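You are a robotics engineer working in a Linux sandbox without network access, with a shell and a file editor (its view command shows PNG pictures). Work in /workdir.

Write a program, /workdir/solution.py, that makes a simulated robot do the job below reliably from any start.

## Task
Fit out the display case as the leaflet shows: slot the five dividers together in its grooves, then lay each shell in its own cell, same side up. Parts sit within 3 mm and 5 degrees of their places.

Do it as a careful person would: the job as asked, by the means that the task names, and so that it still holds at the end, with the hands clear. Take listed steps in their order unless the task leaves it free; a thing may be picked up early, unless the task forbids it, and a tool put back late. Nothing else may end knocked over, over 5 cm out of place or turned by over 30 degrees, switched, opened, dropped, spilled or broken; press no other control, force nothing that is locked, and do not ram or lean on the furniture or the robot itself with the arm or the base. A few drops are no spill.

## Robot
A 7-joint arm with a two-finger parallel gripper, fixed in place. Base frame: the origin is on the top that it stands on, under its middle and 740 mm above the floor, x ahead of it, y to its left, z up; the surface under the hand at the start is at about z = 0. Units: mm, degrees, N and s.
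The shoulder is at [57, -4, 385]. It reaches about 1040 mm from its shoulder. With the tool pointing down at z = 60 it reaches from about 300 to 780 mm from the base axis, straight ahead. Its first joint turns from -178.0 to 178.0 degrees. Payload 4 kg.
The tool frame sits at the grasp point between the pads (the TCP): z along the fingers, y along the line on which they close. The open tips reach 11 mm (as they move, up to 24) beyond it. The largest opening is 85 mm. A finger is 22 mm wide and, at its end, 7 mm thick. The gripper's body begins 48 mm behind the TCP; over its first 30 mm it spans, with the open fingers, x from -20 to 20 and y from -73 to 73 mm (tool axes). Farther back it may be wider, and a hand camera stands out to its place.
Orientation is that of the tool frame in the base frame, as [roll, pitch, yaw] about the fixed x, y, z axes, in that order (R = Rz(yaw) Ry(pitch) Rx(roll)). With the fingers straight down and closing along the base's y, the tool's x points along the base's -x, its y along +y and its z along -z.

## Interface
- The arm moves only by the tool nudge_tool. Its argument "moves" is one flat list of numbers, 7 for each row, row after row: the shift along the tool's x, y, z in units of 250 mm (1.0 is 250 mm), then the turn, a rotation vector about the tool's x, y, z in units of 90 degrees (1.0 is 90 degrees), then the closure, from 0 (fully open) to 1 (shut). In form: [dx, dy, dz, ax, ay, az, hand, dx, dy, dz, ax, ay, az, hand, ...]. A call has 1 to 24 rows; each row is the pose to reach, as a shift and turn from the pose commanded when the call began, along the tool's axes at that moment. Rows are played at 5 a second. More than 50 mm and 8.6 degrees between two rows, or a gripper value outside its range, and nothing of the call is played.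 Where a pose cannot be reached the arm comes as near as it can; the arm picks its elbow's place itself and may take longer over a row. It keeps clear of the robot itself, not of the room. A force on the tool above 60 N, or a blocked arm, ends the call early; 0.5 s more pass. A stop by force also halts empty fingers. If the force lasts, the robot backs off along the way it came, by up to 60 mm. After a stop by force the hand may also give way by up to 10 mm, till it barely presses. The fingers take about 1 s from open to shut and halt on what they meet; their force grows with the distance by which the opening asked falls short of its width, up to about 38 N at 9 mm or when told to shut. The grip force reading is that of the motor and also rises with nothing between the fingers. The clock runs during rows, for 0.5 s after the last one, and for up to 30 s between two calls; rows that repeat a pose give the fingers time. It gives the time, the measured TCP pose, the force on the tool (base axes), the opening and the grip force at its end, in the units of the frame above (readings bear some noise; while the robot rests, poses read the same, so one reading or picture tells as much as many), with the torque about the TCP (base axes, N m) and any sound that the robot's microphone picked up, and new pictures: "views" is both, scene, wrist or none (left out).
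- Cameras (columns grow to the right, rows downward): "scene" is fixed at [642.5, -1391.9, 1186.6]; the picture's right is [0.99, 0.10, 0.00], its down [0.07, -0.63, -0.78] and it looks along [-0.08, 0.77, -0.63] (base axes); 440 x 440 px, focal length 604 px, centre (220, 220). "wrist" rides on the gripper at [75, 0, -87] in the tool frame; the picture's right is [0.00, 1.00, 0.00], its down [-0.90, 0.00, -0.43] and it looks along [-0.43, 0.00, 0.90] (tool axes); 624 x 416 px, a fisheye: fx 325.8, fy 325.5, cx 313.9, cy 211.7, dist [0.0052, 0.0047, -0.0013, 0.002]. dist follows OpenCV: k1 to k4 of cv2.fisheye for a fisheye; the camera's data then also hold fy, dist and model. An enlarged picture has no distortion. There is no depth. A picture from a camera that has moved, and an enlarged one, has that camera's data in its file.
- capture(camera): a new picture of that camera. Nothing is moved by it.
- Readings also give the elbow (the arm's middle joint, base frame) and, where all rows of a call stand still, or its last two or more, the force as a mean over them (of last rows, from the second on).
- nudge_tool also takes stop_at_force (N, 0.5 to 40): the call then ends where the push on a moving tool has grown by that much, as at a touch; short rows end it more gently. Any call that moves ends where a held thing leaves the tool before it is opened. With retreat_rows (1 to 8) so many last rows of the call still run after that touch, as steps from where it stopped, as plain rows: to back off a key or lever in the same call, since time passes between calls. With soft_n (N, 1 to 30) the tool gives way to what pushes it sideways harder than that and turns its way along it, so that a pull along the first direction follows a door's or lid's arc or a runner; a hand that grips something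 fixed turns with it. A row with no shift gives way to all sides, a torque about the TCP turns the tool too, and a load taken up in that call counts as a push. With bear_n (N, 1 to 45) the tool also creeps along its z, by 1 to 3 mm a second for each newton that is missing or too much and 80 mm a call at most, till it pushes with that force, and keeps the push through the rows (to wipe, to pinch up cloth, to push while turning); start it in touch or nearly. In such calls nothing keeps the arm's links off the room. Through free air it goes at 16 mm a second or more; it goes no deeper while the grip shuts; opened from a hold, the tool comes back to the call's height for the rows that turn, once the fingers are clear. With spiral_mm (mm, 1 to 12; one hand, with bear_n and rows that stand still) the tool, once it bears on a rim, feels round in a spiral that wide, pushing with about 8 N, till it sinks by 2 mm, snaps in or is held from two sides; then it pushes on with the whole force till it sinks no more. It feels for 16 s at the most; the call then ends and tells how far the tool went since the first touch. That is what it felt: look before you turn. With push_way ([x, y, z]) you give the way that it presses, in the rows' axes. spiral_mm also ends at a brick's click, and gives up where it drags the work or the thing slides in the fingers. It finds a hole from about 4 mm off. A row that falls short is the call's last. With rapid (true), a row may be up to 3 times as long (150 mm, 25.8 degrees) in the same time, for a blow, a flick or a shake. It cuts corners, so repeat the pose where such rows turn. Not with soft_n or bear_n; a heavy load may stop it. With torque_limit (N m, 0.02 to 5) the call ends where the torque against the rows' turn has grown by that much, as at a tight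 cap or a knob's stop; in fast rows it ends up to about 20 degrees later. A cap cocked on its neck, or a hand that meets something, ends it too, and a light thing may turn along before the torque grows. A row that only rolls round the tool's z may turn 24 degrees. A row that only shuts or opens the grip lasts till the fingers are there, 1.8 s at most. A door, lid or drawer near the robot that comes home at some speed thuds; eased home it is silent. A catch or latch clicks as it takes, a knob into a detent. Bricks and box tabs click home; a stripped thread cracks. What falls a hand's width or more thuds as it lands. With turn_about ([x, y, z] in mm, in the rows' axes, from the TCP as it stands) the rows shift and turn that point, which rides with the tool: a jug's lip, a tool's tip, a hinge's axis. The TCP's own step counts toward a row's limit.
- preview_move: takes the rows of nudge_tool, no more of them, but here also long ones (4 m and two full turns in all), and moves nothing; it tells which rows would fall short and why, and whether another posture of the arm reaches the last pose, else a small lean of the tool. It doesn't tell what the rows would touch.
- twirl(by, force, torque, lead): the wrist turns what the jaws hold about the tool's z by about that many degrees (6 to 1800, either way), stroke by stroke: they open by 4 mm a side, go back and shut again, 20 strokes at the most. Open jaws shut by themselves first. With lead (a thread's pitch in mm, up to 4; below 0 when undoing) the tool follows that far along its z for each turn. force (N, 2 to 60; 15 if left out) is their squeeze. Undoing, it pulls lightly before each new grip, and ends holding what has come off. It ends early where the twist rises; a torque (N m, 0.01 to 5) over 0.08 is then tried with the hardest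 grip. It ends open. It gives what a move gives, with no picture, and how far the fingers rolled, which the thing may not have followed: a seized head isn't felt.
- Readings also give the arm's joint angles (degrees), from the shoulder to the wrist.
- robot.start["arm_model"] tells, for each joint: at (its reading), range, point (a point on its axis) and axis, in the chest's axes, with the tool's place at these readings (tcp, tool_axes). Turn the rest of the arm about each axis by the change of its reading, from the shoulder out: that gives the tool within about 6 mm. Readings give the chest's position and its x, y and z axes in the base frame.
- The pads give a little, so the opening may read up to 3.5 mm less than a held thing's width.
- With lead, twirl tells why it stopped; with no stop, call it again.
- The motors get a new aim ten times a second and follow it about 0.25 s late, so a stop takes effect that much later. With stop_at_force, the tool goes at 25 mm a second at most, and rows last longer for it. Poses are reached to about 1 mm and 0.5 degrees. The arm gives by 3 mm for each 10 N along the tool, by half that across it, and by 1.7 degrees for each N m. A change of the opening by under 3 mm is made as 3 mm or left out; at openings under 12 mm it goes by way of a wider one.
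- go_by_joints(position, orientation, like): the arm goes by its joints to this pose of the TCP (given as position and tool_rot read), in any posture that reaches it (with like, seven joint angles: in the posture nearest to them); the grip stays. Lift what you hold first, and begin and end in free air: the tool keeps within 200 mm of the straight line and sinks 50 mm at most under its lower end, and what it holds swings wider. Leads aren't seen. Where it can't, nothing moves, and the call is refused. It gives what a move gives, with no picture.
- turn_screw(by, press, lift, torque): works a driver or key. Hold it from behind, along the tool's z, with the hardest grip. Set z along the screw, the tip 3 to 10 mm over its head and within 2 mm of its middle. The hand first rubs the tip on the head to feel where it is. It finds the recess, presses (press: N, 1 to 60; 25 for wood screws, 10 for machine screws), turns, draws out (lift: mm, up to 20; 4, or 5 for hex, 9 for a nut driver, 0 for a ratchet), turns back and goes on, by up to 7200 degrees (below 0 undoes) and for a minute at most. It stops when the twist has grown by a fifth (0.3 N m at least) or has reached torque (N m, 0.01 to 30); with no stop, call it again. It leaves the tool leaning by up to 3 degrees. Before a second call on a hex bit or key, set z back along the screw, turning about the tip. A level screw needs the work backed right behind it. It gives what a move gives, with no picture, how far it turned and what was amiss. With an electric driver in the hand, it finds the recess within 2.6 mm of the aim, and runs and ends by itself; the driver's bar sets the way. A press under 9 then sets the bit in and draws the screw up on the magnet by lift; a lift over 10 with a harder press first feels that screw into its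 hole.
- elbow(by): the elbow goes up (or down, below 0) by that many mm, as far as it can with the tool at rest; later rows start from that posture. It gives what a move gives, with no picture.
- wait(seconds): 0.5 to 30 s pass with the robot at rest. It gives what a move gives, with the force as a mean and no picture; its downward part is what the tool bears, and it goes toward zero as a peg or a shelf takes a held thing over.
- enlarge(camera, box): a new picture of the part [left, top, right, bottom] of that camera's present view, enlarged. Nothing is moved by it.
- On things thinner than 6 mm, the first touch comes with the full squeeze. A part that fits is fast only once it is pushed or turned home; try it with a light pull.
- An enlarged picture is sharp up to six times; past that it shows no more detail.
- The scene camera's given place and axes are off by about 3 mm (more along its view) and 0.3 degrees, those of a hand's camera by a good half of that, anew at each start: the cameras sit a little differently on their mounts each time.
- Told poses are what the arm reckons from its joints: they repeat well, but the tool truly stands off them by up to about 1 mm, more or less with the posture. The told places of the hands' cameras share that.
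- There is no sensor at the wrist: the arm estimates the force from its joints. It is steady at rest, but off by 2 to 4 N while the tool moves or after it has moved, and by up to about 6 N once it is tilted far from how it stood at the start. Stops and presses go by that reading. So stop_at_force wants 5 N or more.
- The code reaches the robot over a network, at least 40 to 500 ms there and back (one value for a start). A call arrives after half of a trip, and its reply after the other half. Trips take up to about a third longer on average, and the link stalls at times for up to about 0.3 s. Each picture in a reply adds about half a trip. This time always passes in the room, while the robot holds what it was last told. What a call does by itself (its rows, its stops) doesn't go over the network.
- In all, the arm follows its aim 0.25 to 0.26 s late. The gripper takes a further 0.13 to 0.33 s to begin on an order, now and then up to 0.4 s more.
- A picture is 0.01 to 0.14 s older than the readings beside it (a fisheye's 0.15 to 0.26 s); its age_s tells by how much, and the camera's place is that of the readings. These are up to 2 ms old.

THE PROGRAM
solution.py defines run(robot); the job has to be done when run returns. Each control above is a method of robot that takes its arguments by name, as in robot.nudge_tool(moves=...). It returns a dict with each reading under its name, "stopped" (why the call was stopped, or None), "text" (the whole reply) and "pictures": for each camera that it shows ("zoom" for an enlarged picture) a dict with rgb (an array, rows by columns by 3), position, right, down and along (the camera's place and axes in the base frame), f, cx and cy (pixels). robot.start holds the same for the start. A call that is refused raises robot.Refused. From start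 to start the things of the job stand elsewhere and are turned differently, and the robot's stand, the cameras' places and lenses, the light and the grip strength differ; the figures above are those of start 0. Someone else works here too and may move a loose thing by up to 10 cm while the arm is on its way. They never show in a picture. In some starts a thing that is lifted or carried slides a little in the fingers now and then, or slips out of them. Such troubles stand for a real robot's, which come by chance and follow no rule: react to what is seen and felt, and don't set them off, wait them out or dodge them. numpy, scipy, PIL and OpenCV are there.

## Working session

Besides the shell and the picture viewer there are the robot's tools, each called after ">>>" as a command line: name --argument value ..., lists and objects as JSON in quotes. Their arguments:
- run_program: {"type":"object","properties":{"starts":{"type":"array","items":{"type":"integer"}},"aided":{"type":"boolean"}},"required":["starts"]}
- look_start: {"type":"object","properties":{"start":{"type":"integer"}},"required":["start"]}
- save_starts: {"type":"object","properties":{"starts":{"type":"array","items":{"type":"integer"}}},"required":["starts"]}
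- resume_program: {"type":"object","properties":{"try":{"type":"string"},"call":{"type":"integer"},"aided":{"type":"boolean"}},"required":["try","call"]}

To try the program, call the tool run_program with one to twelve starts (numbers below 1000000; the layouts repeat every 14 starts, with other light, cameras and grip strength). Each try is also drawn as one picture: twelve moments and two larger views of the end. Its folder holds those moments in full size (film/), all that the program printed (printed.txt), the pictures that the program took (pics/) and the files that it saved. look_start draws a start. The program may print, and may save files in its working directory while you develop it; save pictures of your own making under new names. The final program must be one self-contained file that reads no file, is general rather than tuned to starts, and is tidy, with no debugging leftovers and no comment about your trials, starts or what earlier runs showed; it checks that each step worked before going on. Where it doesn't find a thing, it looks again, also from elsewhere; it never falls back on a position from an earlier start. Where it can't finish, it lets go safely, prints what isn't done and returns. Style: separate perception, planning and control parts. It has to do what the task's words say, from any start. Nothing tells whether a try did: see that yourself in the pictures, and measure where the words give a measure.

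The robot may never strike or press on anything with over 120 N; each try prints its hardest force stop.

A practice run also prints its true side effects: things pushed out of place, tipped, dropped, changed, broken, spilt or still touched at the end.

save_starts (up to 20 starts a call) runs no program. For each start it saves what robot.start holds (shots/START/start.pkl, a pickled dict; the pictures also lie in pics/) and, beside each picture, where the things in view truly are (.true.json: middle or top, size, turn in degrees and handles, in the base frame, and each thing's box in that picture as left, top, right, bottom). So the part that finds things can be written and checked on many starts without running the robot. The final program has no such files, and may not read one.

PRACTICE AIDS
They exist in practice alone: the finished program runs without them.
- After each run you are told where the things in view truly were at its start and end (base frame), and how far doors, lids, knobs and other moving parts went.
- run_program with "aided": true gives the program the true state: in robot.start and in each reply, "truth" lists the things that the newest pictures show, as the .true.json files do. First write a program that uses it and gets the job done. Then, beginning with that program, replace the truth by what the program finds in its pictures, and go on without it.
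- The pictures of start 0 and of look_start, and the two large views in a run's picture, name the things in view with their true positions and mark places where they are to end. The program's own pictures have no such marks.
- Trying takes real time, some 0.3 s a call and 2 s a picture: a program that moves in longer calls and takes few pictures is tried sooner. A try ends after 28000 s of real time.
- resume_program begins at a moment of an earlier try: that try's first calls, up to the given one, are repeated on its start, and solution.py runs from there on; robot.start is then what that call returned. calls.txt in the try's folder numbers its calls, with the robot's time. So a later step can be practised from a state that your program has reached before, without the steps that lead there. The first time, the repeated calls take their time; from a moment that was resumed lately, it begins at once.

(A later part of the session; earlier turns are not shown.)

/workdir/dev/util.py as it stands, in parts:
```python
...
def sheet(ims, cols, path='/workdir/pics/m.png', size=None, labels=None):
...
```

```bash
cd /workdir; cat > dev/drep.sh <<'EOF'
#!/bin/bash
for s in ${@:2}; do echo "== $s"; grep -E "DROP|STRAY|divider: |stray |notches|panel|side gr|done|DOWN|seated|Error" /workdir/runs/$(printf %03d $1)_start$s/out.txt | sed -E 's/^\[([0-9]+) [0-9]+s\] +/\1 /; s/ +/ /g; s/\[ /[/g; s/(DOWN [^ ]+).*/\1/; s/(gripped [^ ]+).*/\1/; s/(seated [^ ]+).*/\1/; s/(back|front|left|middle|right) (long|short) divider/\1/; s/\] [0-9]+$/]/' | awk '{k=$0; sub(/^[0-9]+ /,"",k); gsub(/[-0-9.\[\], ]/,"",k); c[k]++; printf "%s | ", $0}' | cut -c1-${W:-1500}; echo; done
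EOF
chmod +x dev/drep.sh; dev/drep.sh 39 572 574 579; python3 - <<'EOF'
import sys; sys.path.insert(0,'/workdir/dev')
from util import sheet
import cv2
ims=[];lab=[]
for s in (572,573,574,575,576,578,579,580,581,582,583):
    im=cv2.imread(f'/workdir/runs/039_start{s}/film.png')[...,::-1]
    ims.append(im[600:1000,660:1260]); lab.append(s)
sheet(ims,3,size=500,labels=lab)
EOF
```

```text
== 572
32 DROP row 4 of 9 [483. -27.3 120.9] | 32 back: the arm stopped on its way | 51 stray [14.4 1.4 16.5 -0.8 5.6 3. ] [8.2, 6.3, 13.3] | 51 STRAY [442.3 -23.7 31.5] -48.8 [-0.1 0.05 0.99] | 55 stray grip [0. 1. 11.] 22.1 | 59 stray gripped 4.8 | 101 DOWN 0.8 | 104 seated 0.99 | 143 DROP row 1 of 7 [462.6 -50.3 120.8] | 143 front: the arm stopped on its way | 162 stray [-0.1 12.4 29.1 1.7 -3.3 89.8] [10.0, 7.8, 13.8] | 162 notches [39. 40.] | 162 STRAY [407.3 -142.1 44.6] -44.8 [0.06 -1. -0. ] | 166 stray grip [8. -19. -11.] 38.0 | 170 stray gripped 4.8 | 205 stray [0.5 0.1 -11.3 -0.4 -0.1 89. ] [16.7, 19.7, 20.9] | 205 notches [391. 16.] -1 | 205 STRAY [344.8 -205. 3.7] -45.4 [0. 1. 0.02] | 211 stray grip [0. 19. -11.] 38.1 | 215 stray gripped 22.0 | 218 panel 1 0.0 | 233 side gripped 4.8 | 275 DOWN 0.2 | 278 seated 1.0 | 294 DROP row 13 of 42 [471.6 -58.5 121. ] | 294 left: the arm stopped on its way | 313 stray [1.2 2.7 19.6 0.3 -0.2 -85.2] [23.2, 22.8, 20.7] | 313 notches [145. 128.] | 313 STRAY [494.2 -80.4 34.6] 46.8 [0. -1. 0.08] | 317 stray grip [0. -18. -9.] 38.3 | 321 stray gripped 22.0 | 324 panel 1 0.0 | 335 left: it met something on its way down | 336 panel 1 0.0 | 350 side gripped 5.2 | 360 left: it met something on its way down | 369 left: it met something on its way down | 378 left: it met something on its way down | 387 left: it met something on its way down | 396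 left: it met something on its way down | 405 left: it met something on its way down | 414 left: it 

== 574
32 DROP row 7 of 11 [485.7 -12.9 121.3] | 32 back: the arm stopped on its way | 51 stray [12.1 1. 14.9 -0. 4.9 5. ] [8.2, 7.3, 13.9] | 51 STRAY [460.2 -28.9 29.9] -42.0 [-0.09 0.09 0.99] | 55 stray grip [-0. 2. 11.] 22.9 | 59 stray gripped 5.0 | 97 DOWN 0.2 | 100 seated 0.98 | 139 DROP row 0 of 7 [436.3 -60.5 119.3] | 139 front: the arm stopped on its way | 158 stray [1.2 -2.1 -11. -0.5 -0.3 89.5] [17.5, 18.9, 18.6] | 158 notches [5. 400.] | 158 STRAY [381.1 -150.3 4. ] -47.0 [0.01 -1. -0.01] | 161 front: the fingers can't get at it | 180 stray [1.2 -0. -12.1 -0.5 0. -91.5] [16.8, 18.8, 18.7] | 180 notches [384. 12.] -1 | 180 STRAY [380.6 -149.8 2.9] -47.0 [-0. -1. -0.03] | 183 front: the fingers can't get at it | 202 stray [0.3 -0.2 -11.1 -0.6 -0. -87.9] [17.1, 19.4, 19.0] | 202 notches [395. 10.] | 202 STRAY [380.7 -150.2 3.9] -47.1 [0. -1. 0.04] | 205 front: the fingers can't get at it | 224 stray [0.3 -0.8 -12. -0.5 0. 94.3] [17.3, 19.1, 18.8] | 224 notches [7. 390.] -1 | 224 STRAY [380.4 -149.7 3. ] -47.0 [-0. -1. 0.07] | 227 front: the fingers can't get at it | 246 stray [1.2 -0.1 -12. -0.6 -0.2 -84.8] [17.0, 19.2, 18.5] | 246 notches [396. 8.] -1 | 246 STRAY [380.6 -150. 3. ] -47.1 [0. -1. 0.09] | 249 front: the fingers can't get at it | 268 stray [0.5 -0. -11.9 -0.5 -0.1 -84.3] [17.0, 19.0, 18.1] | 268 notches [398. 6.] | 268 STRAY [380.9 -150.4 3.1] -47.0 [0. -1. 0.1] | 271 front: the fingers can't get at it | 290 stray [0.8 0.3 -11. -0.6 0.2 -90.3] [17.1, 19.3, 19.2

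== 579
31 DROP row 1 of 9 [392.8 33.6 120.4] | 31 back: the arm stopped on its way | 50 stray [8.2 -0.8 13.9 -0.1 -4.6 4.2] [5.3, 7.1, 12.5] | 50 STRAY [336.9 115.2 28.9] -48.1 [0.08 0.07 0.99] | 54 stray grip [-0. 2. 11.] 22.6 | 58 stray gripped 4.8 | 98 DOWN 0.1 | 101 seated 1.0 | 140 DROP row 0 of 7 [417.9 -62.6 119.3] | 140 front: the arm stopped on its way | 159 stray [0.1 -0.1 -2. 0. 0.4 -5. ] [8.5, 6.2, 7.6] | 159 STRAY [363.9 -149.5 13. ] -48.0 [-0.01 -0.09 1. ] | 163 stray grip [23. -2. 11.] 16.9 | 167 stray gripped 4.8 | 216 DOWN -0.1 | 219 seated 1.0 | 235 DROP row 18 of 44 [450.1 -41.6 120.7] | 235 left: the arm stopped on its way | 254 stray [-4. -0.5 22.9 0.6 0.1 -10.5] [16.6, 8.7, 7.4] | 254 STRAY [454. -46. 37.9] 47.1 [-0. -0.18 0.98] | 258 stray grip [-0. -4. 11.] 24.9 | 262 stray gripped 4.8 | 275 left: it met something on its way down | 284 left: it met something on its way down | 293 left: it met something on its way down | 302 left: it met something on its way down | 311 left: it met something on its way down | 320 left: it met something on its way down | 329 left: it met something on its way down | 338 left: it met something on its way down | 347 left: it met something on its way down | 356 left: it met something on its way down | 365 left: it met something on its way down | 374 left: it met something on its way down | 383 left: it met something on its way down | 392 left: it met something on its way down | 392 not done left | 
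```

View /workdir/pics/m.png

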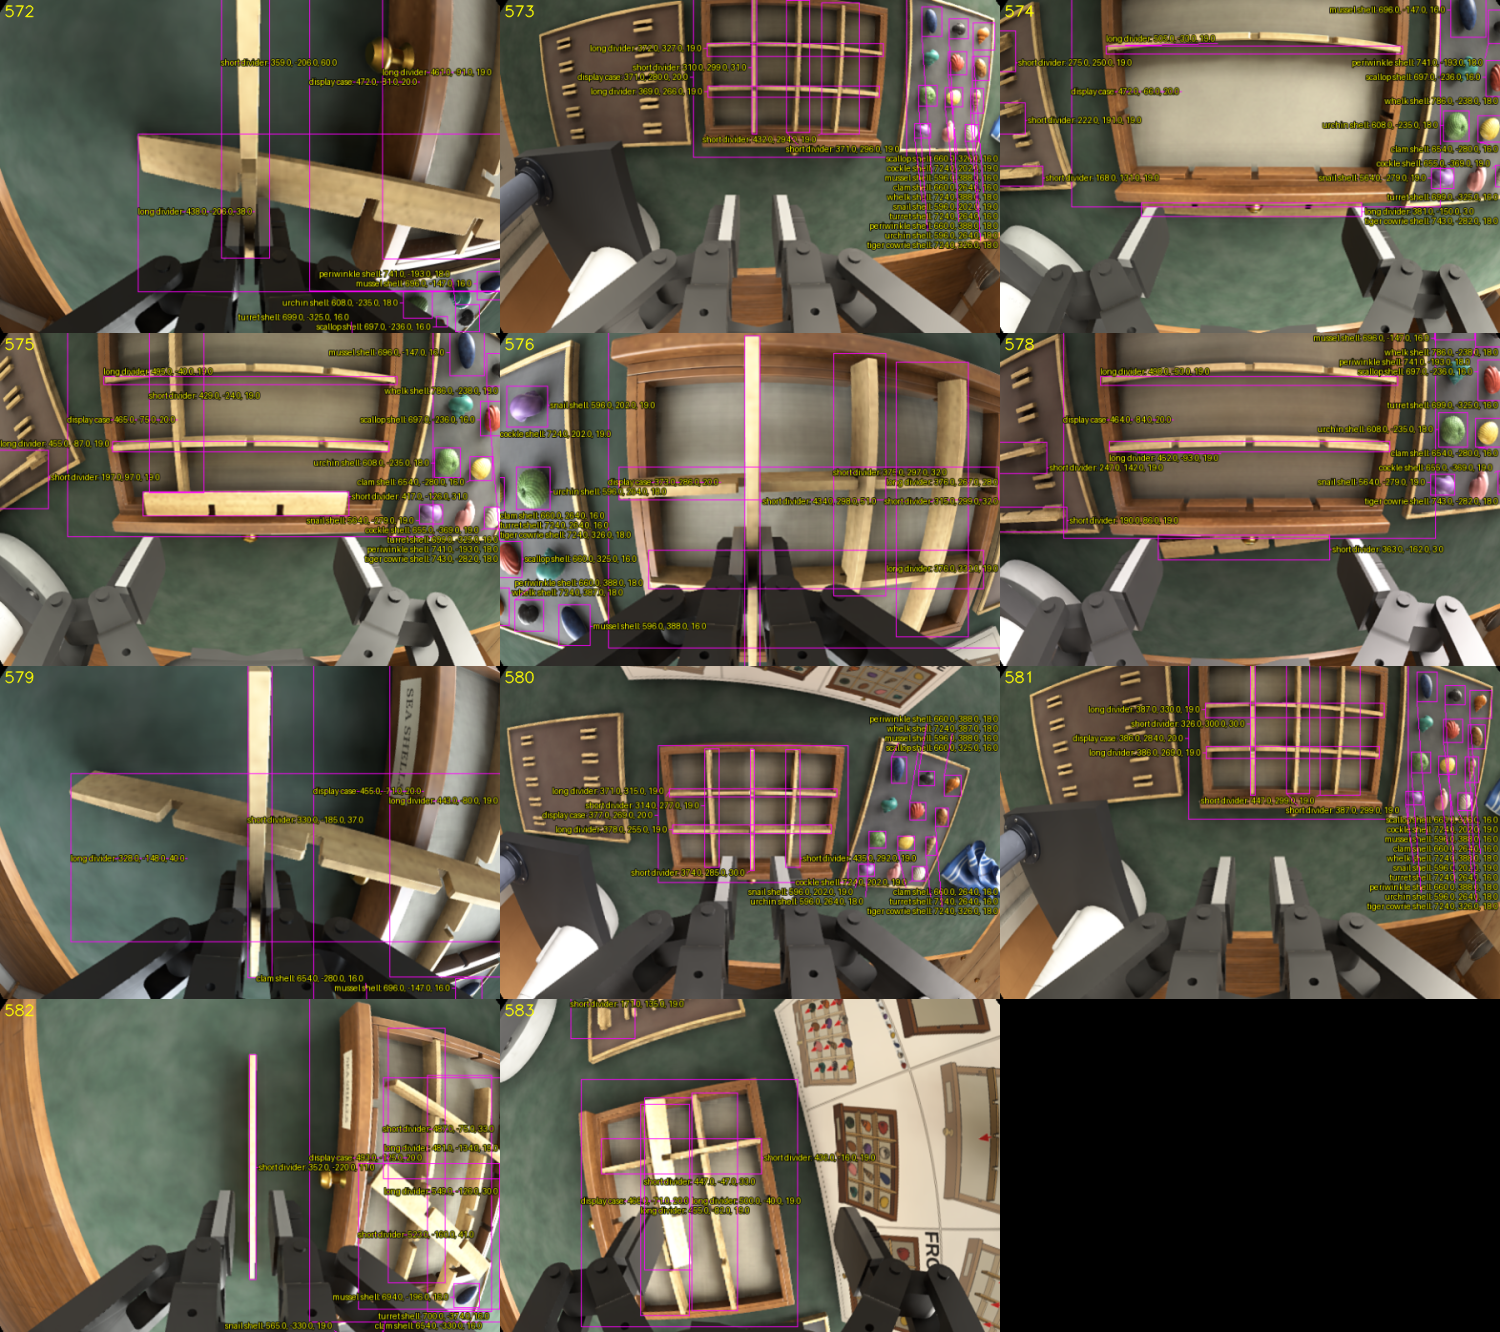

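```bash
cd /workdir; ls; wc -l src/*.py; ls dev runs | head -100
```

```text
dev
pics
runs
shots
solution.py
src
start0
   134 src/10_head.py
    91 src/11_blocks.py
   103 src/12_shells.py
    86 src/20_view.py
    97 src/22_coarse.py
   173 src/24_edges.py
    45 src/26_divider.py
   123 src/27_stray.py
    85 src/28_shell.py
   228 src/40_plan.py
   192 src/50_arm.py
   165 src/60_bench.py
   372 src/70_dividers.py
   225 src/80_shells.py
    32 src/90_run.py
  2151 total
dev:
base.py
build.py
calls.py
cases.py
col.py
drep.sh
drift.py
drop.py
ed.py
ends.py
exp1.py
exp2.py
exp3.py
exp4.py
fing.py
fits.py
grips.py
harness.py
inj.py
irep.sh
leaf.npy
leaf.py
mktable.py
mktable2.py
old_prog.py
out14.pkl
out7.pkl
outl.py
outl2.py
prog.py
prog037.py
prog038.py
r1.txt
r2.txt
rep.sh
replay.py
replay2.py
rl.py
sdrop.py
shd.py
shl.py
src_018
src_020
src_023
src_027
src_034
src_036b
srep.sh
st.py
t_acc.py
t_amb.py
t_back.py
t_back2.py
t_bar.py
t_case.py
t_case2.py
t_coarse.py
t_cue.py
t_end.py
t_end2.py
t_end3.py
t_end4.py
t_ent.py
t_exp.py
t_fine.py
t_held.py
t_leaf.py
t_ov.py
t_ov2.py
t_peri.py
t_peri2.py
t_peri3.py
t_pl.py
t_rack.py
t_rack2.py
t_shell.py
t_stray.py
t_sup.py
t_txt.py
t_v.py
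t_wood.py
t_wood2.py
t_x.py
table.txt
tz.py
util.py
v1.py
v2.py
v3.py
v4.py
v5.py
v6.py
x1.py
x2.py
x3.py
x4.py
y1.py
z1.py
z10.py
```

```bash
cd /workdir; cat src/10_head.py src/40_plan.py
```

```text
"""Fits out the shell display case: two long dividers, three short ones, then twelve shells.

Units are mm, degrees and N. A hand's "heading" is the compass direction of its -x axis (the
hand camera rides on the opposite side); "lean" tips the wrist toward the heading.
"""
import copy
from contextlib import suppress
from dataclasses import dataclass
from functools import cached_property
from itertools import islice, product

import cv2
import numpy as np
from scipy.ndimage import gaussian_filter1d
from scipy.optimize import differential_evolution
from scipy.spatial import cKDTree
from scipy.spatial.transform import Rotation

# ---------------------------------------------------------------------------------------------
# The parts and the leaflet's plan
# ---------------------------------------------------------------------------------------------

FLOOR = 8.0  # inside the case, the rack and the tray

# Case frame: origin in the middle of the inside, u along the long walls, v away from the knob.
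CASE_INSIDE = (119.9, 89.3)
CASE_OUTSIDE = (131.4, 100.9)
CASE_RIM = 25.7
FRONT_PANEL = (135.5, -112.4, 39.2)  # half its length, v of its face, its top
CELL_PITCH = 61.0

DIVIDER_THICKNESS = 5.0
DIVIDER_HEIGHT = 22.0
LONG, SHORT = 247.0, 186.0
DIVIDER_TOP = FLOOR + DIVIDER_HEIGHT

# The rack and the tray are shallow boards with a rim; the rack holds each divider in two clips.
RACK_SIZE = (270.5, 219.5)
RACK_SLOTS = ((-80.0, SHORT), (-40.0, LONG), (0.0, SHORT), (40.0, LONG), (80.0, SHORT))
CLIP_SIZE, CLIP_PLACE = (30.0, 5.0, 8.0), (75.0, 5.4)
TRAY_SIZE = (207.0, 268.0)
RIM_WIDTH, RIM_TOP = 4.0, 12.0
LEAFLET_LEAN = 28.0

# The hand, in tool axes.
CAMERA_OFFSET = np.array([75.0, 0.0, -87.0])
CAMERA_PITCH = 25.5
FULL_OPENING = 85.2
PAD_WIDTH = 22.0
# A finger's pad, its backing and its knuckle: distance from the tip, half width and thickness.
FINGER_PARTS = ((-1.0, PAD_WIDTH / 2, 7.5), (6.5, 7.0, 13.3), (38.0, 14.0, 30.0))

PLATE_CORNER, PLATE_TOP = np.array([120.0, 220.0]), 97.0  # the robot's mounting plate, which may overhang the rack


# ---------------------------------------------------------------------------------------------
# Geometry
# ---------------------------------------------------------------------------------------------

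UP = np.array([0.0, 0.0, 1.0])


def wrap(angle, period=360.0):
    return (angle + period / 2) % period - period / 2


def turn(axis, angle):
    return Rotation.from_euler(axis, angle, degrees=True).as_matrix()


def direction(angle):
    return np.array([np.cos(np.radians(angle)), np.sin(np.radians(angle)), 0.0])


def bearing(vector):
    return float(np.degrees(np.arctan2(vector[1], vector[0])))


def segment(start, end):
    """Points from `start` to `end`, about a millimetre apart."""
    return np.linspace(start, end, int(np.linalg.norm(np.subtract(end, start))) + 2)


def tip_depth(opening):
    """How far the fingertips reach beyond the TCP at this opening."""
    return np.sqrt(57.13 ** 2 - (opening / 2 - 4.93) ** 2) - 32.04


class Pose:
    """A rigid frame: `at` is its origin and the columns of `axes` are its axes."""

    def __init__(self, at, axes=np.eye(3)):
        self.at = np.array(at, float)
        self.axes = np.array(axes, float)

    @staticmethod
    def flat(x, y, yaw, z=0.0):
        return Pose([x, y, z], turn("z", yaw))

    @staticmethod
    def hand(at, heading, lean=0.0):
        return Pose(at, turn("z", heading) @ turn("y", lean) @ np.diag([-1.0, 1.0, -1.0]))

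    @property
    def yaw(self):
        return bearing(self.axes[:, 0])

    @property
    def heading(self):
        return bearing(self.axes[:, 1]) - 90.0

    def __mul__(self, other):
        return Pose(self.world(other.at), self.axes @ other.axes)

    def inverse(self):
        return Pose(-self.at @ self.axes, self.axes.T)

    def world(self, points):
        return np.asarray(points, float) @ self.axes.T + self.at

    def local(self, points):
        return (np.asarray(points, float) - self.at) @ self.axes

    def shifted(self, shift):
        return Pose(self.at + shift, self.axes)

    def raised(self, height):
        return self.shifted(height * UP)

    def swung(self, angle, pivot):
        """This frame turned about the vertical through `pivot`."""
        spin = turn("z", angle)
        return Pose(spin @ (self.at - pivot) + pivot, spin @ self.axes)



# ---------------------------------------------------------------------------------------------
# Planning: the hand
# ---------------------------------------------------------------------------------------------

FIRST_JOINT_AXIS = np.array([60.0, 0.0, 0.0])
SHOULDER = np.array([60.0, 0.0, 385.0])
WRIST = np.array([0.0, 0.0, -309.5])  # in tool axes
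EASY_STRETCH = (275.0, 712.0)  # from the shoulder to the wrist
EASY_RADIUS = 500.0

# Balls that enclose the hand and the wrist, in tool axes: x, y, z and radius.
HAND_BALLS = np.array([[*CAMERA_OFFSET, 40.0], [0.0, 50.0, -60.0, 30.0], [0.0, -50.0, -60.0, 30.0],
                       [0.0, 0.0, -150.0, 55.0], [0.0, 0.0, -300.0, 70.0]])


def camera_over(point, height, heading, lean=CAMERA_PITCH):
    hand = Pose.hand([0.0, 0.0, 0.0], heading, lean)
    return hand.shifted(np.array([point[0], point[1], height]) - hand.world(CAMERA_OFFSET))


def fingertips_at(point, heading, lean, opening):
    """The hand with the lowest corners of its fingertips at the height of `point`, about that point."""
    middle = point + PAD_WIDTH / 2 * abs(np.sin(np.radians(lean))) * UP
    return Pose.hand(middle, heading, lean) * Pose([0.0, 0.0, -tip_depth(opening)])


def viewpoints(point, height, case, lean):
    """Hand poses with the camera above `point` and the hand away from the leaflet, easy ones first.

    Later ones look from further out or further in, for a point that is too near or too far.
    """
    radial = (point - FIRST_JOINT_AXIS) * [1, 1, 0]
    toward_easy = np.sign(EASY_RADIUS - np.linalg.norm(radial)) * direction(bearing(radial))
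    for shift in (0.0, 50.0, 100.0, 160.0):
        hands = [camera_over(point + shift * toward_easy, height, case.yaw + heading, lean)
                 for heading in (-90, -50, -130, -10, -170)]
        yield from sorted(hands, key=lambda hand: abs(np.hypot(*(hand.at - FIRST_JOINT_AXIS)[:2]) - EASY_RADIUS))


def last_joint(hand):
    """Roughly the angle of the wrist's last joint."""
    return wrap(180.0 - bearing(hand.at - FIRST_JOINT_AXIS) + hand.heading)


def is_comfortable(hand):
    """True while the elbow is neither stretched nor folded, so that the hand follows its aim."""
    return EASY_STRETCH[0] < np.linalg.norm(hand.world(WRIST) - SHOULDER) < EASY_STRETCH[1]


def clear_of_leaflet(hand, leaflet):
    return np.all(leaflet.local(hand.world(HAND_BALLS[:, :3]))[:, 1] + HAND_BALLS[:, 3] < 0.0)


def finger_clearance(hand, opening, obstacles):
    """Least gap between the room that the fingers sweep as they shut and the obstacle points that they reach below."""
    x, y, z = hand.local(obstacles).T
    gaps = [np.maximum(np.abs(x) - half_width, np.abs(y) - opening / 2 - thickness)[tip_depth(opening) - z > start]
            for start, half_width, thickness in FINGER_PARTS]
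    return np.min(np.concatenate(gaps), initial=20.0)


def room_to_open(hand, width, obstacles):
    """An opening that shares the room about a thing between both sides of the fingers; None if there is too little."""
    for gap in (8.0, 5.0, 3.5, 2.5, 1.75, 1.0):
        if finger_clearance(hand, width + 2 * gap, obstacles) > 0.5 * (gap - 1.0):
            return width + 2 * gap
    return None


# ---------------------------------------------------------------------------------------------
# Planning: dividers
# ---------------------------------------------------------------------------------------------

# Heights of a divider's lower edge above the floor.
ENTERED, ABOVE_CLIPS, ABOVE_ALL = 12.0, 28.0, 80.0

CROSSINGS = tuple(np.array([u * CELL_PITCH, v * CELL_PITCH / 2, DIVIDER_TOP])
                  for u, v in ((-1, 1), (-1, -1), (0, -1), (0, 1), (1, 1), (1, -1)))

# On the table before the case a divider stands for a new grip.
REGRIP_PLACE = Pose([0.0, -185.0, DIVIDER_HEIGHT])
# Seen from its seat, a short divider stands here on the long ones, with no notch over another.
SQUARING_PLACE = Pose([16.0, 12.0, DIVIDER_HEIGHT])

# Grips as (place along the divider, lean). With a fitting grip the camera sees the divider's end.
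FITTING_GRIPS = {LONG: ((-35.0, 15.0), (-35.0, 20.0), (-25.0, 25.0)), SHORT: ((-5.0, 12.0), (-5.0, 20.0))}
FETCHING_GRIPS = ((0.0, 20.0), (0.0, 30.0), (30.0, 25.0), (52.0, 20.0), (60.0, 25.0), (70.0, 30.0), (78.0, 30.0),
                  (78.0, 35.0), (78.0, 45.0), (84.0, 55.0))
DRAW = 20.0  # for a divider that is taken by its end, beside the mounting plate

# A flat divider is laid on the front panel with one end jutting out, and taken there by its faces.
OVERHANG, SIDE_GRIP_ELEVATION = 42.0, 28.0


def divider_grip(frame, place, lean):
    """Away from the middle the fingers stay above the rack's clips."""
    depth = 16.0 if abs(place) < 40.0 else 13.0
    return fingertips_at(frame.world([place, 0.0, -depth]), frame.yaw, lean, DIVIDER_THICKNESS)


def sidestep(frame, length):
    """The shortest level shift that takes a divider well out from under the robot's mounting plate."""
    points = frame.world(segment((-length / 2, 0.0, 0.0), (length / 2, 0.0, 0.0)))
    shifts = (size * direction(angle) for size in np.arange(0.0, 800.0, 5.0) for angle in (0.0, 45.0, 90.0))
    return next(shift for shift in shifts if (np.abs(points + shift)[:, :2] > PLATE_CORNER + 35.0).any(axis=1).all())


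def way_down(hand, frame, length, draw):
    """Hand poses from high above a divider down to `hand`; backward, they lift it and `draw` it along a little."""
    drawn = draw * direction(hand.heading)
    aside = hand.shifted(drawn + sidestep(frame.shifted(drawn), length))
    return [aside.raised(ABOVE_ALL), aside.raised(ABOVE_CLIPS + 6.0), hand.shifted(drawn).raised(ABOVE_CLIPS), hand]


def squared_in_jaws(hold):
    """A divider's frame in the hand once the jaws have pressed flat on its faces or on its edges."""
    middle = hold * MIDDLE
    along = middle.axes[:, 0] * [1, 0, 1]
    along /= np.linalg.norm(along)
    across = np.array([[0.0, 1.0, 0.0], np.cross(along, [0.0, 1.0, 0.0])])
    face = max([*across, *-across], key=lambda axis: axis @ middle.axes[:, 1])
    return Pose(middle.at * [1, 0, 1], np.column_stack([along, face, np.cross(along, face)])) * MIDDLE.inverse()


def stray_grips(frame, length, leaflet, obstacles):
    """Grips from above on a divider in any posture, as (hand, opening), the best first."""
    centre_line = Pose((frame * MIDDLE).at, turn("ZY", [frame.yaw, -np.degrees(np.arcsin(frame.axes[2, 0]))]))
    width, height = np.abs(centre_line.axes.T @ frame.axes)[1:, 1:] @ (DIVIDER_THICKNESS, DIVIDER_HEIGHT)
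    depth = 3.0 if is_upright(frame) else height / 2 + 3.0
    beside = obstacles[np.abs(centre_line.local(obstacles)[:, 1]) > width / 2 - 3.0]
    places = np.linspace(14.0 - length / 2, length / 2 - 14.0, 29)
    choices = sorted(product(places, (0.0, 15.0, 30.0, 45.0)), key=lambda each: abs(each[0]) + 2.0 * each[1])
    for least_gap, (place, lean) in product((5.0, 1.75), choices):
        grip = fingertips_at(np.array([place, 0.0, -depth]), 0.0, lean, width)
        for hand in sorted((centre_line * grip, centre_line * END_FOR_END * grip), key=lambda h: abs(last_joint(h))):
            if is_comfortable(hand) and clear_of_leaflet(hand, leaflet):
                opening = room_to_open(hand, width, beside)
                if opening and opening >= width + 2 * least_gap:
                    yield hand, opening


def on_panel(case, length, end):
    """A flat divider's frame on the front panel, with its top to the front and x toward the jutting `end` (1 or -1)."""
    half, face, top = FRONT_PANEL
    middle = [end * (half + OVERHANG - length / 2), (face - CASE_OUTSIDE[1]) / 2, top + DIVIDER_THICKNESS / 2]
    return case * Pose(middle, turn("x", 90.0) @ turn("z", 90.0 - 90.0 * end)) * MIDDLE.inverse()


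def side_grip(frame, length, heading):
    """The hand that comes from the front, slanting, to take the jutting end of a divider on the panel.

    Also gives the divider's frame once the jaws have rolled it to that slant.
    """
    slanted = rolled(frame, -SIDE_GRIP_ELEVATION * np.sign(frame.axes[2, 1])).raised(4.0)
    return slanted * fingertips_at(np.array([length / 2 - 16.0, 0.0, -19.0]), heading, 0.0, DIVIDER_THICKNESS), slanted


def level_hands(place, hold):
    """Hand poses that point down and put a held divider at `place`, one way round or the other."""
    hands = [side * hold.inverse() for side in (place, place * END_FOR_END)]
    return [hand for hand in hands if hand.axes[2, 2] < -0.65]


def stirring(hand, depth):
    """Poses that sink by `depth` in widening circles, so that an end caught on a wall passes over its groove."""
    return [hand.shifted((0.8 + 1.4 * t) * direction(1260.0 * t) - t * depth * UP)
            for t in np.linspace(0.0, 1.0, 22)] + [hand.raised(-depth)]


def misalignment(frame, seat, length):
    """A divider's error along its seat, across it, and by its turn at the ends."""
    error = seat.inverse() * frame
    return np.abs([error.at[0], error.at[1], np.radians(wrap(error.yaw, 180.0)) * length / 2])


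def is_in_grooves(frame, seat, length, proud):
    """True if both ends of the divider are in the grooves or clips of `seat`, and no more than `proud` above it."""
    along, across, ends = misalignment(frame, seat, length)
    highest = seat.local(frame.world([[-length / 2, 0.0, 0.0], [length / 2, 0.0, 0.0]]))[:, 2].max()
    return is_upright(frame) and along < 8.0 and across + ends < 3.0 and highest < proud


# ---------------------------------------------------------------------------------------------
# Planning: shells
# ---------------------------------------------------------------------------------------------

FINGERTIP_HEIGHT = FLOOR + 2.5
SHELL_LEANS = (0.0, 10.0, 14.0, 18.0, 26.0, 34.0)


@dataclass(frozen=True)
class ShellGrip:
    """The hand's pose in the shell's frame, and the shell's width between the jaws."""
    hand: Pose
    width: float


def shell_grip(shell, angle, heading, lean):
    """A grip that closes along `angle` in the shell's frame; `heading` is square to that."""
    points = shell.outline[0]
    closing, along = direction(angle), direction(angle + 90.0)
    extent = points @ closing
    middle = closing * (extent.max() + extent.min()) / 2 + along * np.mean(points @ along)
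    width = np.ptp(extent)
    return ShellGrip(fingertips_at(middle + (FINGERTIP_HEIGHT - shell.level) * UP, heading, lean, width), width)


def shell_grips(shell, frame, goal, leaflet, obstacles):
    """Grips whose fingers fit both where the shell lies and where it is to go, the steadiest first."""
    def fits(hand, width):
        return is_comfortable(hand) and clear_of_leaflet(hand, leaflet) and room_to_open(hand, width, obstacles)

    for twist, lean in product(sorted(np.arange(-84.0, 91.0, 6.0), key=abs), SHELL_LEANS):
        angle = shell.grip + twist
        grips = [shell_grip(shell, angle, angle + side, signed) for side in (-90.0, 90.0) for signed in {lean, -lean}]
        for grip in sorted(grips, key=lambda g: max(abs(last_joint(end * g.hand)) for end in (frame, goal))):
            if fits(frame * grip.hand, grip.width) and fits(goal * grip.hand, grip.width):
                yield grip


def relay_places(frame, tray, taken):
    """Free places on the tray for a shell that no one grip can bring to its cell, the easiest to reach first."""
    points = [tray.world([u, v, frame.at[2]]) for u, v in product((-60.0, -30.0, 0.0), np.arange(-90.0, 91.0, 30.0))]
    for point in sorted(points, key=lambda each: abs(np.hypot(*(each - FIRST_JOINT_AXIS)[:2]) - EASY_RADIUS)):
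        if all(np.linalg.norm(point - other.at) > 48.0 for other in taken):
            yield Pose(point, frame.axes)
```

```bash
cd /workdir; cat src/70_dividers.py
```

```text
# ---------------------------------------------------------------------------------------------
# Control: dividers
# ---------------------------------------------------------------------------------------------

DIVIDER_OPENING = 17.0


class DividerFitter:
    """Brings one divider from the rack into its grooves.

    It is in the hand (`hold` is its frame there), astray (about `lost_at`), on the table (`stood`) or in the rack.
    `blocked` holds the grips to which the arm did not get through.
    """

    def __init__(self, bench, divider):
        self.bench, self.arm, self.divider = bench, bench.arm, divider
        self.hold = self.lost_at = self.stood = None
        self.blocked = set()

    def fit(self):
        for _ in range(16):
            try:
                if self._holding():
                    self._put_down()
                elif self.lost_at is not None:
                    self._find()
                elif self._take():
                    self._insert()
            except Failure as failure:
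                print(f"{self.divider.name}: {failure}")
            if self.divider in self.bench.seated:
                return True
        return False

    def _holding(self):
        if self.hold is not None and not self.arm.is_holding:
            self._lose((self.arm.pose * self.hold).at)
        return self.hold is not None

    def _lose(self, point):
        self.hold, self.lost_at = None, point
        self.bench.racked.discard(self.divider)

    def _grip(self, frame):
        self.arm.open_to(0.0)
        self.hold, self.lost_at = squared_in_jaws(self.arm.pose.inverse() * frame), None
        self.blocked.clear()
        self.bench.racked.discard(self.divider)

    def _let_go(self, gap):
        """Opens the jaws and rises. Until it is seen or known to stand, the divider counts as astray."""
        self._lose((self.arm.pose * self.hold).at)
        self.arm.open_to(self.arm.opening + 2 * gap)
        self.arm.travel([self.arm.aim.raised(ABOVE_ALL)], 20.0)

    def _lift(self, way):
        self.arm.travel(way[2:3], 10.0)
        self.arm.travel(way[1::-1], 25.0)
        if not self._holding():
            raise Failure("the fingers missed it")

    def _seat(self):
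        return self.bench.case * self.divider.seat

    def _place(self):
        return self.stood or self.bench.rack * self.divider.slot

    def _way_down(self, frame, grip):
        return way_down(divider_grip(frame, *grip), frame, self.divider.length, DRAW if grip[0] >= 70.0 else 0.0)

    def _choose_grip(self):
        grips, place = FITTING_GRIPS[self.divider.length] + FETCHING_GRIPS, self._place()
        for grip in sorted(grips, key=lambda g: (g in self.blocked, not is_comfortable(divider_grip(place, *g)))):
            if self.arm.can_reach(self._way_down(place, grip)):
                return grip
        raise Failure("it is out of reach")

    def _take(self):
        """Lifts the divider from where it stands; True if the grip will do for fitting it."""
        arm, bench, length = self.arm, self.bench, self.divider.length
        bench.go_to_hub(self._place().yaw)
        arm.open_to(DIVIDER_OPENING)
        grip = self._choose_grip()
        print('DIVIDER', self.divider.name, grip, sidestep(self._place(), length).round())  #D
        arm.travel(self._way_down(self._place(), grip)[:1])
        view = arm.look()
        if not (self.stood or bench.refit_rack(view)):
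            bench.go_to_hub(bench.rack.yaw)
            bench.overview()
            raise Failure("the rack is not where it was")
        frame, support = fit_divider(view, self._place(), length, 2.0)
        way = self._way_down(frame, grip)
        if support > 0.5:
            if not arm.venture(way[1:3]):
                self.blocked.add(grip)
                raise Failure("the arm can't get down to it")
            frame, support = fit_divider(arm.look(), frame, length, 1.5)
        print('   seen', (self._place().inverse() * frame).at.round(1), round(support, 2), arm.joints)  #D
        way = self._way_down(frame, grip)
        if support > 0.5 and arm.line(way[2]) and arm.lower_to(way[3], 2.0):
            self._grip(frame)
            self._lift(way)
            return grip in FITTING_GRIPS[length]
        if arm.cramped:
            self.blocked.add(grip)
        else:
            self._lose(frame.at)
        if arm.aim.at[2] < way[1].at[2]:
            arm.travel(way[2::-1], 25.0)
        raise Failure("the arm can't get down to it" if arm.cramped else "it doesn't stand where it did")

    def _find(self):
        """Looks for the divider and takes it, unless it has fallen into its own grooves or its own clips."""
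        bench, length = self.bench, self.divider.length
        bench.go_to_hub(bench.case.yaw - 90.0)
        self.arm.open_to(FULL_OPENING)
        frame = bench.find_stray(self.divider, self.lost_at)
        print('STRAY', (frame * MIDDLE).at.round(1), round(frame.yaw, 1), frame.axes[2].round(2))  #D
        slot = bench.rack * self.divider.slot
        slot = slot * Pose([slot.local(frame.at)[0], 0.0, 0.0])
        if is_in_grooves(frame, self._seat(), length, DIVIDER_HEIGHT if length == SHORT else ENTERED):
            bench.seated.add(self.divider)
        elif is_in_grooves(frame, slot, length, 5.0):
            self.stood, self.lost_at = slot, None
        else:
            self.lost_at = frame.at
            self._fetch_stray(frame)

    def _fetch_stray(self, frame):
        arm, bench, length = self.arm, self.bench, self.divider.length
        bench.go_to_hub(bench.case.yaw - 90.0)
        grips = list(islice(stray_grips(frame, length, bench.leaflet, bench.obstacles()), 120))
        for draw, (hand, opening) in product((0.0, DRAW), grips):
            way = way_down(hand, frame, length, draw)
            if arm.can_reach(way):
                break
        else:
            raise Failure("the fingers can't get at it")
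        print('   stray grip', frame.local(hand.at).round(), round(opening, 1))  #D
        arm.open_to(opening)
        if not arm.venture(way[:3]):
            raise Failure("the arm can't get down to it")
        if not arm.touch_down(hand, 8.0):
            arm.travel(way[2::-1], 25.0)
            raise Failure("the fingers met something on their way down")
        self._grip(frame)
        print('   stray gripped', arm.opening, arm.force, (arm.pose.at - hand.at).round(1))  #D
        self._lift(way)

    def _put_down(self):
        """Puts the held divider where it can be taken with a better grip."""
        by_faces = abs(self.hold.axes[1, 1]) > 0.5
        if by_faces != (self.arm.opening < 2 * DIVIDER_THICKNESS):
            self._lay_flat()
        elif by_faces:
            self._stand_on_table()
        else:
            self._turn_upright()

    def _carry_to(self, hands):
        """Brings the hand to the easiest of these poses, and lowers the held divider till it rests."""
        arm = self.arm
        hand = min(hands, key=lambda each: (not is_comfortable(each), abs(wrap(each.heading - arm.aim.heading))))
        arm.rise_to(CLEAR_HEIGHT + 10.0)
        arm.raise_elbow()
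        way = [hand.raised(CLEAR_HEIGHT + 10.0 - hand.at[2])]
        if arm.cramped or abs(wrap(hand.heading - arm.aim.heading)) > 40.0 or not arm.can_reach(way + [hand]):
            self.bench.go_to_hub(hand.heading, TURNING_HEIGHT)
            way.insert(0, hand.raised(TURNING_HEIGHT - hand.at[2]))
        arm.travel(way)
        if not self.bench.refit_case(arm.look(), 2.0):
            self.bench.overview()
            raise Failure("the case is not where it was")
        arm.travel([hand.raised(15.0)])
        if not arm.touch_down(hand.raised(-6.0), 18.0, 0.0):
            raise Failure("it met something on its way down")
        print('   rested', (arm.pose.at - hand.at).round(1), arm.force)  #D

    def _stand_on_table(self):
        place = self.bench.case * REGRIP_PLACE
        self._carry_to(level_hands(place, self.hold))
        self._let_go(6.0)
        self.stood, self.lost_at = place, None

    def _lay_flat(self):
        """For a divider that has rolled in the jaws: let go slanting, it comes to lie flat however it is held."""
        places = [rolled(self.bench.case * REGRIP_PLACE, roll) for roll in (35.0, 125.0)]
        self._carry_to([hand for place in places for hand in level_hands(place, self.hold)])
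        self._let_go(15.0)

    def _turn_upright(self):
        """Lays the flat divider on the front panel and takes it again from the front, by its faces."""
        arm, bench, length = self.arm, self.bench, self.divider.length
        for end, heading in product((1, -1), (0.0, 180.0)):
            frame = on_panel(bench.case, length, end)
            hand, slanted = side_grip(frame, length, heading)
            way = [Pose.hand(hand.at + 100.0 * UP, hand.heading), hand * Pose([0.0, 0.0, -50.0])]
            if arm.can_reach(way + [hand]):
                break
        else:
            raise Failure("the front panel is out of reach")
        print('   panel', end, heading)  #D
        self._carry_to(level_hands(frame, self.hold))
        self._let_go(5.0)
        arm.open_to(32.0)
        arm.travel(way)
        if not arm.feel_to(hand):
            arm.travel(way[::-1])
            raise Failure("the fingers met something at the front panel")
        self._grip(slanted)
        print('   side gripped', arm.opening, arm.force, arm.joints)  #D
        arm.travel([hand.raised(30.0)], 10.0)
        arm.travel(way[:1])

    def _measure(self, doubt):
        """Measures the case and the held divider in one picture; False if the case has been moved."""
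        view, length = self.arm.look(), self.divider.length
        if not self.bench.refit_case(view, doubt, held=True):
            return False
        frame, support = fit_divider(view, self.arm.pose * self.hold, length, 0.5, ANY_CHANGE_OF_TONE)
        offset = end_offset(view, frame, length, 20.0)
        print('   held', ((self.arm.pose * self.hold).inverse() * frame).at.round(2), round(support, 2), offset)  #D
        if support < 0.6 or (offset is None and doubt < 1.0):
            raise Failure("it has shifted in the fingers")
        self.hold = self.arm.pose.inverse() * frame * Pose([offset or 0.0, 0.0, 0.0])
        return True

    def _hand_above_seat(self, height):
        return self._seat().raised(height) * self.hold.inverse()

    def _insert(self):
        arm, bench, divider = self.arm, self.bench, self.divider
        level = Pose.flat(*bench.case.at[:2], self._place().yaw, DIVIDER_TOP + ABOVE_ALL) * self.hold.inverse()
        arm.travel([level, self._hand_above_seat(ABOVE_ALL)])
        for _ in range(3):
            if self._measure(2.0) and self._line_up():
                break
            bench.overview()
            arm.travel([self._hand_above_seat(ABOVE_ALL)])
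        else:
            raise Failure("the case keeps moving")
        hand = arm.aim.raised(-divider.hover)
        if not self._enter_grooves(hand):
            print('   ROCK')  #D
            arm.follow(stirring(hand.raised(ENTERED), 6.0), stop_at_force=20.0)
        if not self._press_home(hand) and divider.length == LONG:
            arm.line(hand.raised(divider.hover + 10.0), 8.0)
            raise Failure("it didn't go into its grooves")
        self._let_go(5.0)
        frame, support = fit_divider(arm.look(), self._seat(), divider.length, 1.0)
        print('   seated', round(support, 2), misalignment(frame, self._seat(), divider.length).round(2))  #D
        if support < 0.5 or not is_in_grooves(frame, self._seat(), divider.length, ENTERED):
            raise Failure("it hasn't stayed in its grooves")
        bench.seated.add(divider)

    def _enter_grooves(self, hand):
        """Lowers it a little way into its grooves. An end that stays on a wall tips it in the fingers."""
        arm = self.arm
        arrived = arm.lower_to(hand.raised(ENTERED), 2.5, 10.0, 4.0)
        arm.follow([arm.aim])
        offset = end_offset(arm.look(), arm.pose * self.hold, self.divider.length, 20.0)
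        print('   entered', arrived, offset, (self._seat().inverse() * arm.pose * self.hold).at.round(1), arm.force)  #D
        return arrived and offset is not None and abs(offset) < 0.6

    def _press_home(self, hand):
        """False if it stays proud. The crossings grip a short divider, so lifting it would pull out the long ones."""
        arm = self.arm
        force = 20.0 if self.divider.length == SHORT else 10.0
        overshoot = 2.0 + 0.3 * force
        arm.lower_to(hand.raised(-overshoot), overshoot + 1.5, force, 4.0)
        height = self._seat().local((arm.pose * self.hold).at)[2]
        print('   DOWN', round(height, 1), misalignment(arm.pose * self.hold, self._seat(), self.divider.length).round(2), arm.force, arm.joints)  #D
        return height < 2.0

    def _square_up(self):
        """Stands a short divider across the long ones and takes it anew, for it may have sunk in the fingers."""
        arm, place = self.arm, self._seat() * SQUARING_PLACE
        hand = place * self.hold.inverse()
        arm.travel([hand.raised(15.0)])
        if not arm.touch_down(hand.raised(-3.0), 15.0, 0.0):
            raise Failure("it met something above the case")
        print('   squared', (arm.pose.at - hand.at).round(1))  #D
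        arm.open_to(DIVIDER_OPENING)
        arm.travel([hand])
        self._grip(place)
        arm.travel([hand.raised(4.0)])

    def _line_up(self):
        """Brings the divider just above its grooves and in line with them; False if the case has been moved."""
        arm, hover = self.arm, self.divider.hover
        if self.divider.length == SHORT:
            self._square_up()
        else:
            arm.travel([self._hand_above_seat(hover + 15.0)])
        if not arm.lower_to(self._hand_above_seat(hover), 1.0):
            raise Failure("it met something above the case")
        for _ in range(6):
            self._settle()
            if not self._measure(0.8):
                return False
            along, across, ends = misalignment(arm.pose * self.hold, self._seat(), self.divider.length)
            print('   error', round(along, 2), round(across, 2), round(ends, 2))  #D
            if along < 0.45 and across + ends < 0.4:
                break
        if along > 1.5 or across + ends > 1.5:
            raise Failure("it won't line up with its grooves")
        return True

    def _settle(self):
        """The joints come to rest a little off their aim, so step away and back until they rest well."""
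        arm, seat = self.arm, self._seat()
        wanted = goal = self._hand_above_seat(self.divider.hover)
        for step in range(10):
            along, across, ends = misalignment(arm.pose * self.hold, seat, self.divider.length)
            if along < 0.35 and across + ends < 0.3:
                return
            if step > 0:
                goal = goal.shifted(0.3 * (wanted.at - arm.pose.at) * [1, 1, 0])
            if step > 0 and ends > 0.2:
                goal = goal.swung(0.3 * wrap(wanted.heading - arm.pose.heading), goal.at)
            size = (1.4 + 0.15 * step) * (-1) ** step
            away = goal.swung(size, goal.at) if ends > 0.2 else goal.shifted(seat.axes @ [size, 0.8 * size, 0.0])
            if not arm.follow([away, goal, goal]):
                raise Failure("the arm stopped above the case")


def press_crossings(bench):
    """Presses every crossing flush; False if one stays proud."""
    arm = bench.arm
    for force in (15.0, 25.0, 40.0, 40.0):
        try:
            bench.go_to_hub(bench.case.yaw - 90.0)
            if not bench.refit_case(arm.look(), 2.0):
                bench.overview()
            heights = [press(arm, bench.case, crossing, force) for crossing in CROSSINGS]
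            if max(heights) < 1.5:
                return True
            for crossing, height in zip(CROSSINGS, heights):
                if height > 9.0:
                    ease_in(arm, bench.case, crossing, height)
        except Failure as failure:
            print(f"pressing the crossings: {failure}")
    return False


def press(arm, case, crossing, force):
    """Presses on a crossing with shut fingertips; gives the height by which it stays proud."""
    hand = fingertips_at(case.world(crossing), case.yaw - 90.0, 0.0, 0.0)
    if arm.closure < 1.0:
        arm.open_to(0.0)
    arm.travel([hand.raised(DIVIDER_HEIGHT + 3.0)])
    arm.lower_to(hand.raised(-2.0 - 0.3 * force), 3.5 + 0.3 * force, force, 3.0)
    print('   pressed', (arm.pose.at - hand.at).round(1), arm.force)  #D
    height = arm.pose.at[2] - hand.at[2]
    arm.travel([hand.raised(DIVIDER_HEIGHT + 3.0)])
    return height


def ease_in(arm, case, crossing, height):
    """Takes a short divider near an end that rests on the wall, and stirs that end into its groove."""
    near_end = case.world(crossing * [1, 2, 1]) + (height - DIVIDER_HEIGHT / 2) * UP
    hand = fingertips_at(near_end, case.yaw - 90.0, 0.0, DIVIDER_THICKNESS)
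    arm.open_to(DIVIDER_OPENING)
    arm.travel([hand.raised(35.0)])
    if arm.lower_to(hand, 2.0):
        arm.open_to(0.0)
        arm.follow(stirring(hand.raised(-1.0), 3.0), stop_at_force=20.0)
        print('   eased', (arm.pose.at - hand.at).round(1), arm.force)  #D
        arm.open_to(DIVIDER_OPENING)
    arm.travel([hand.raised(35.0)])
```

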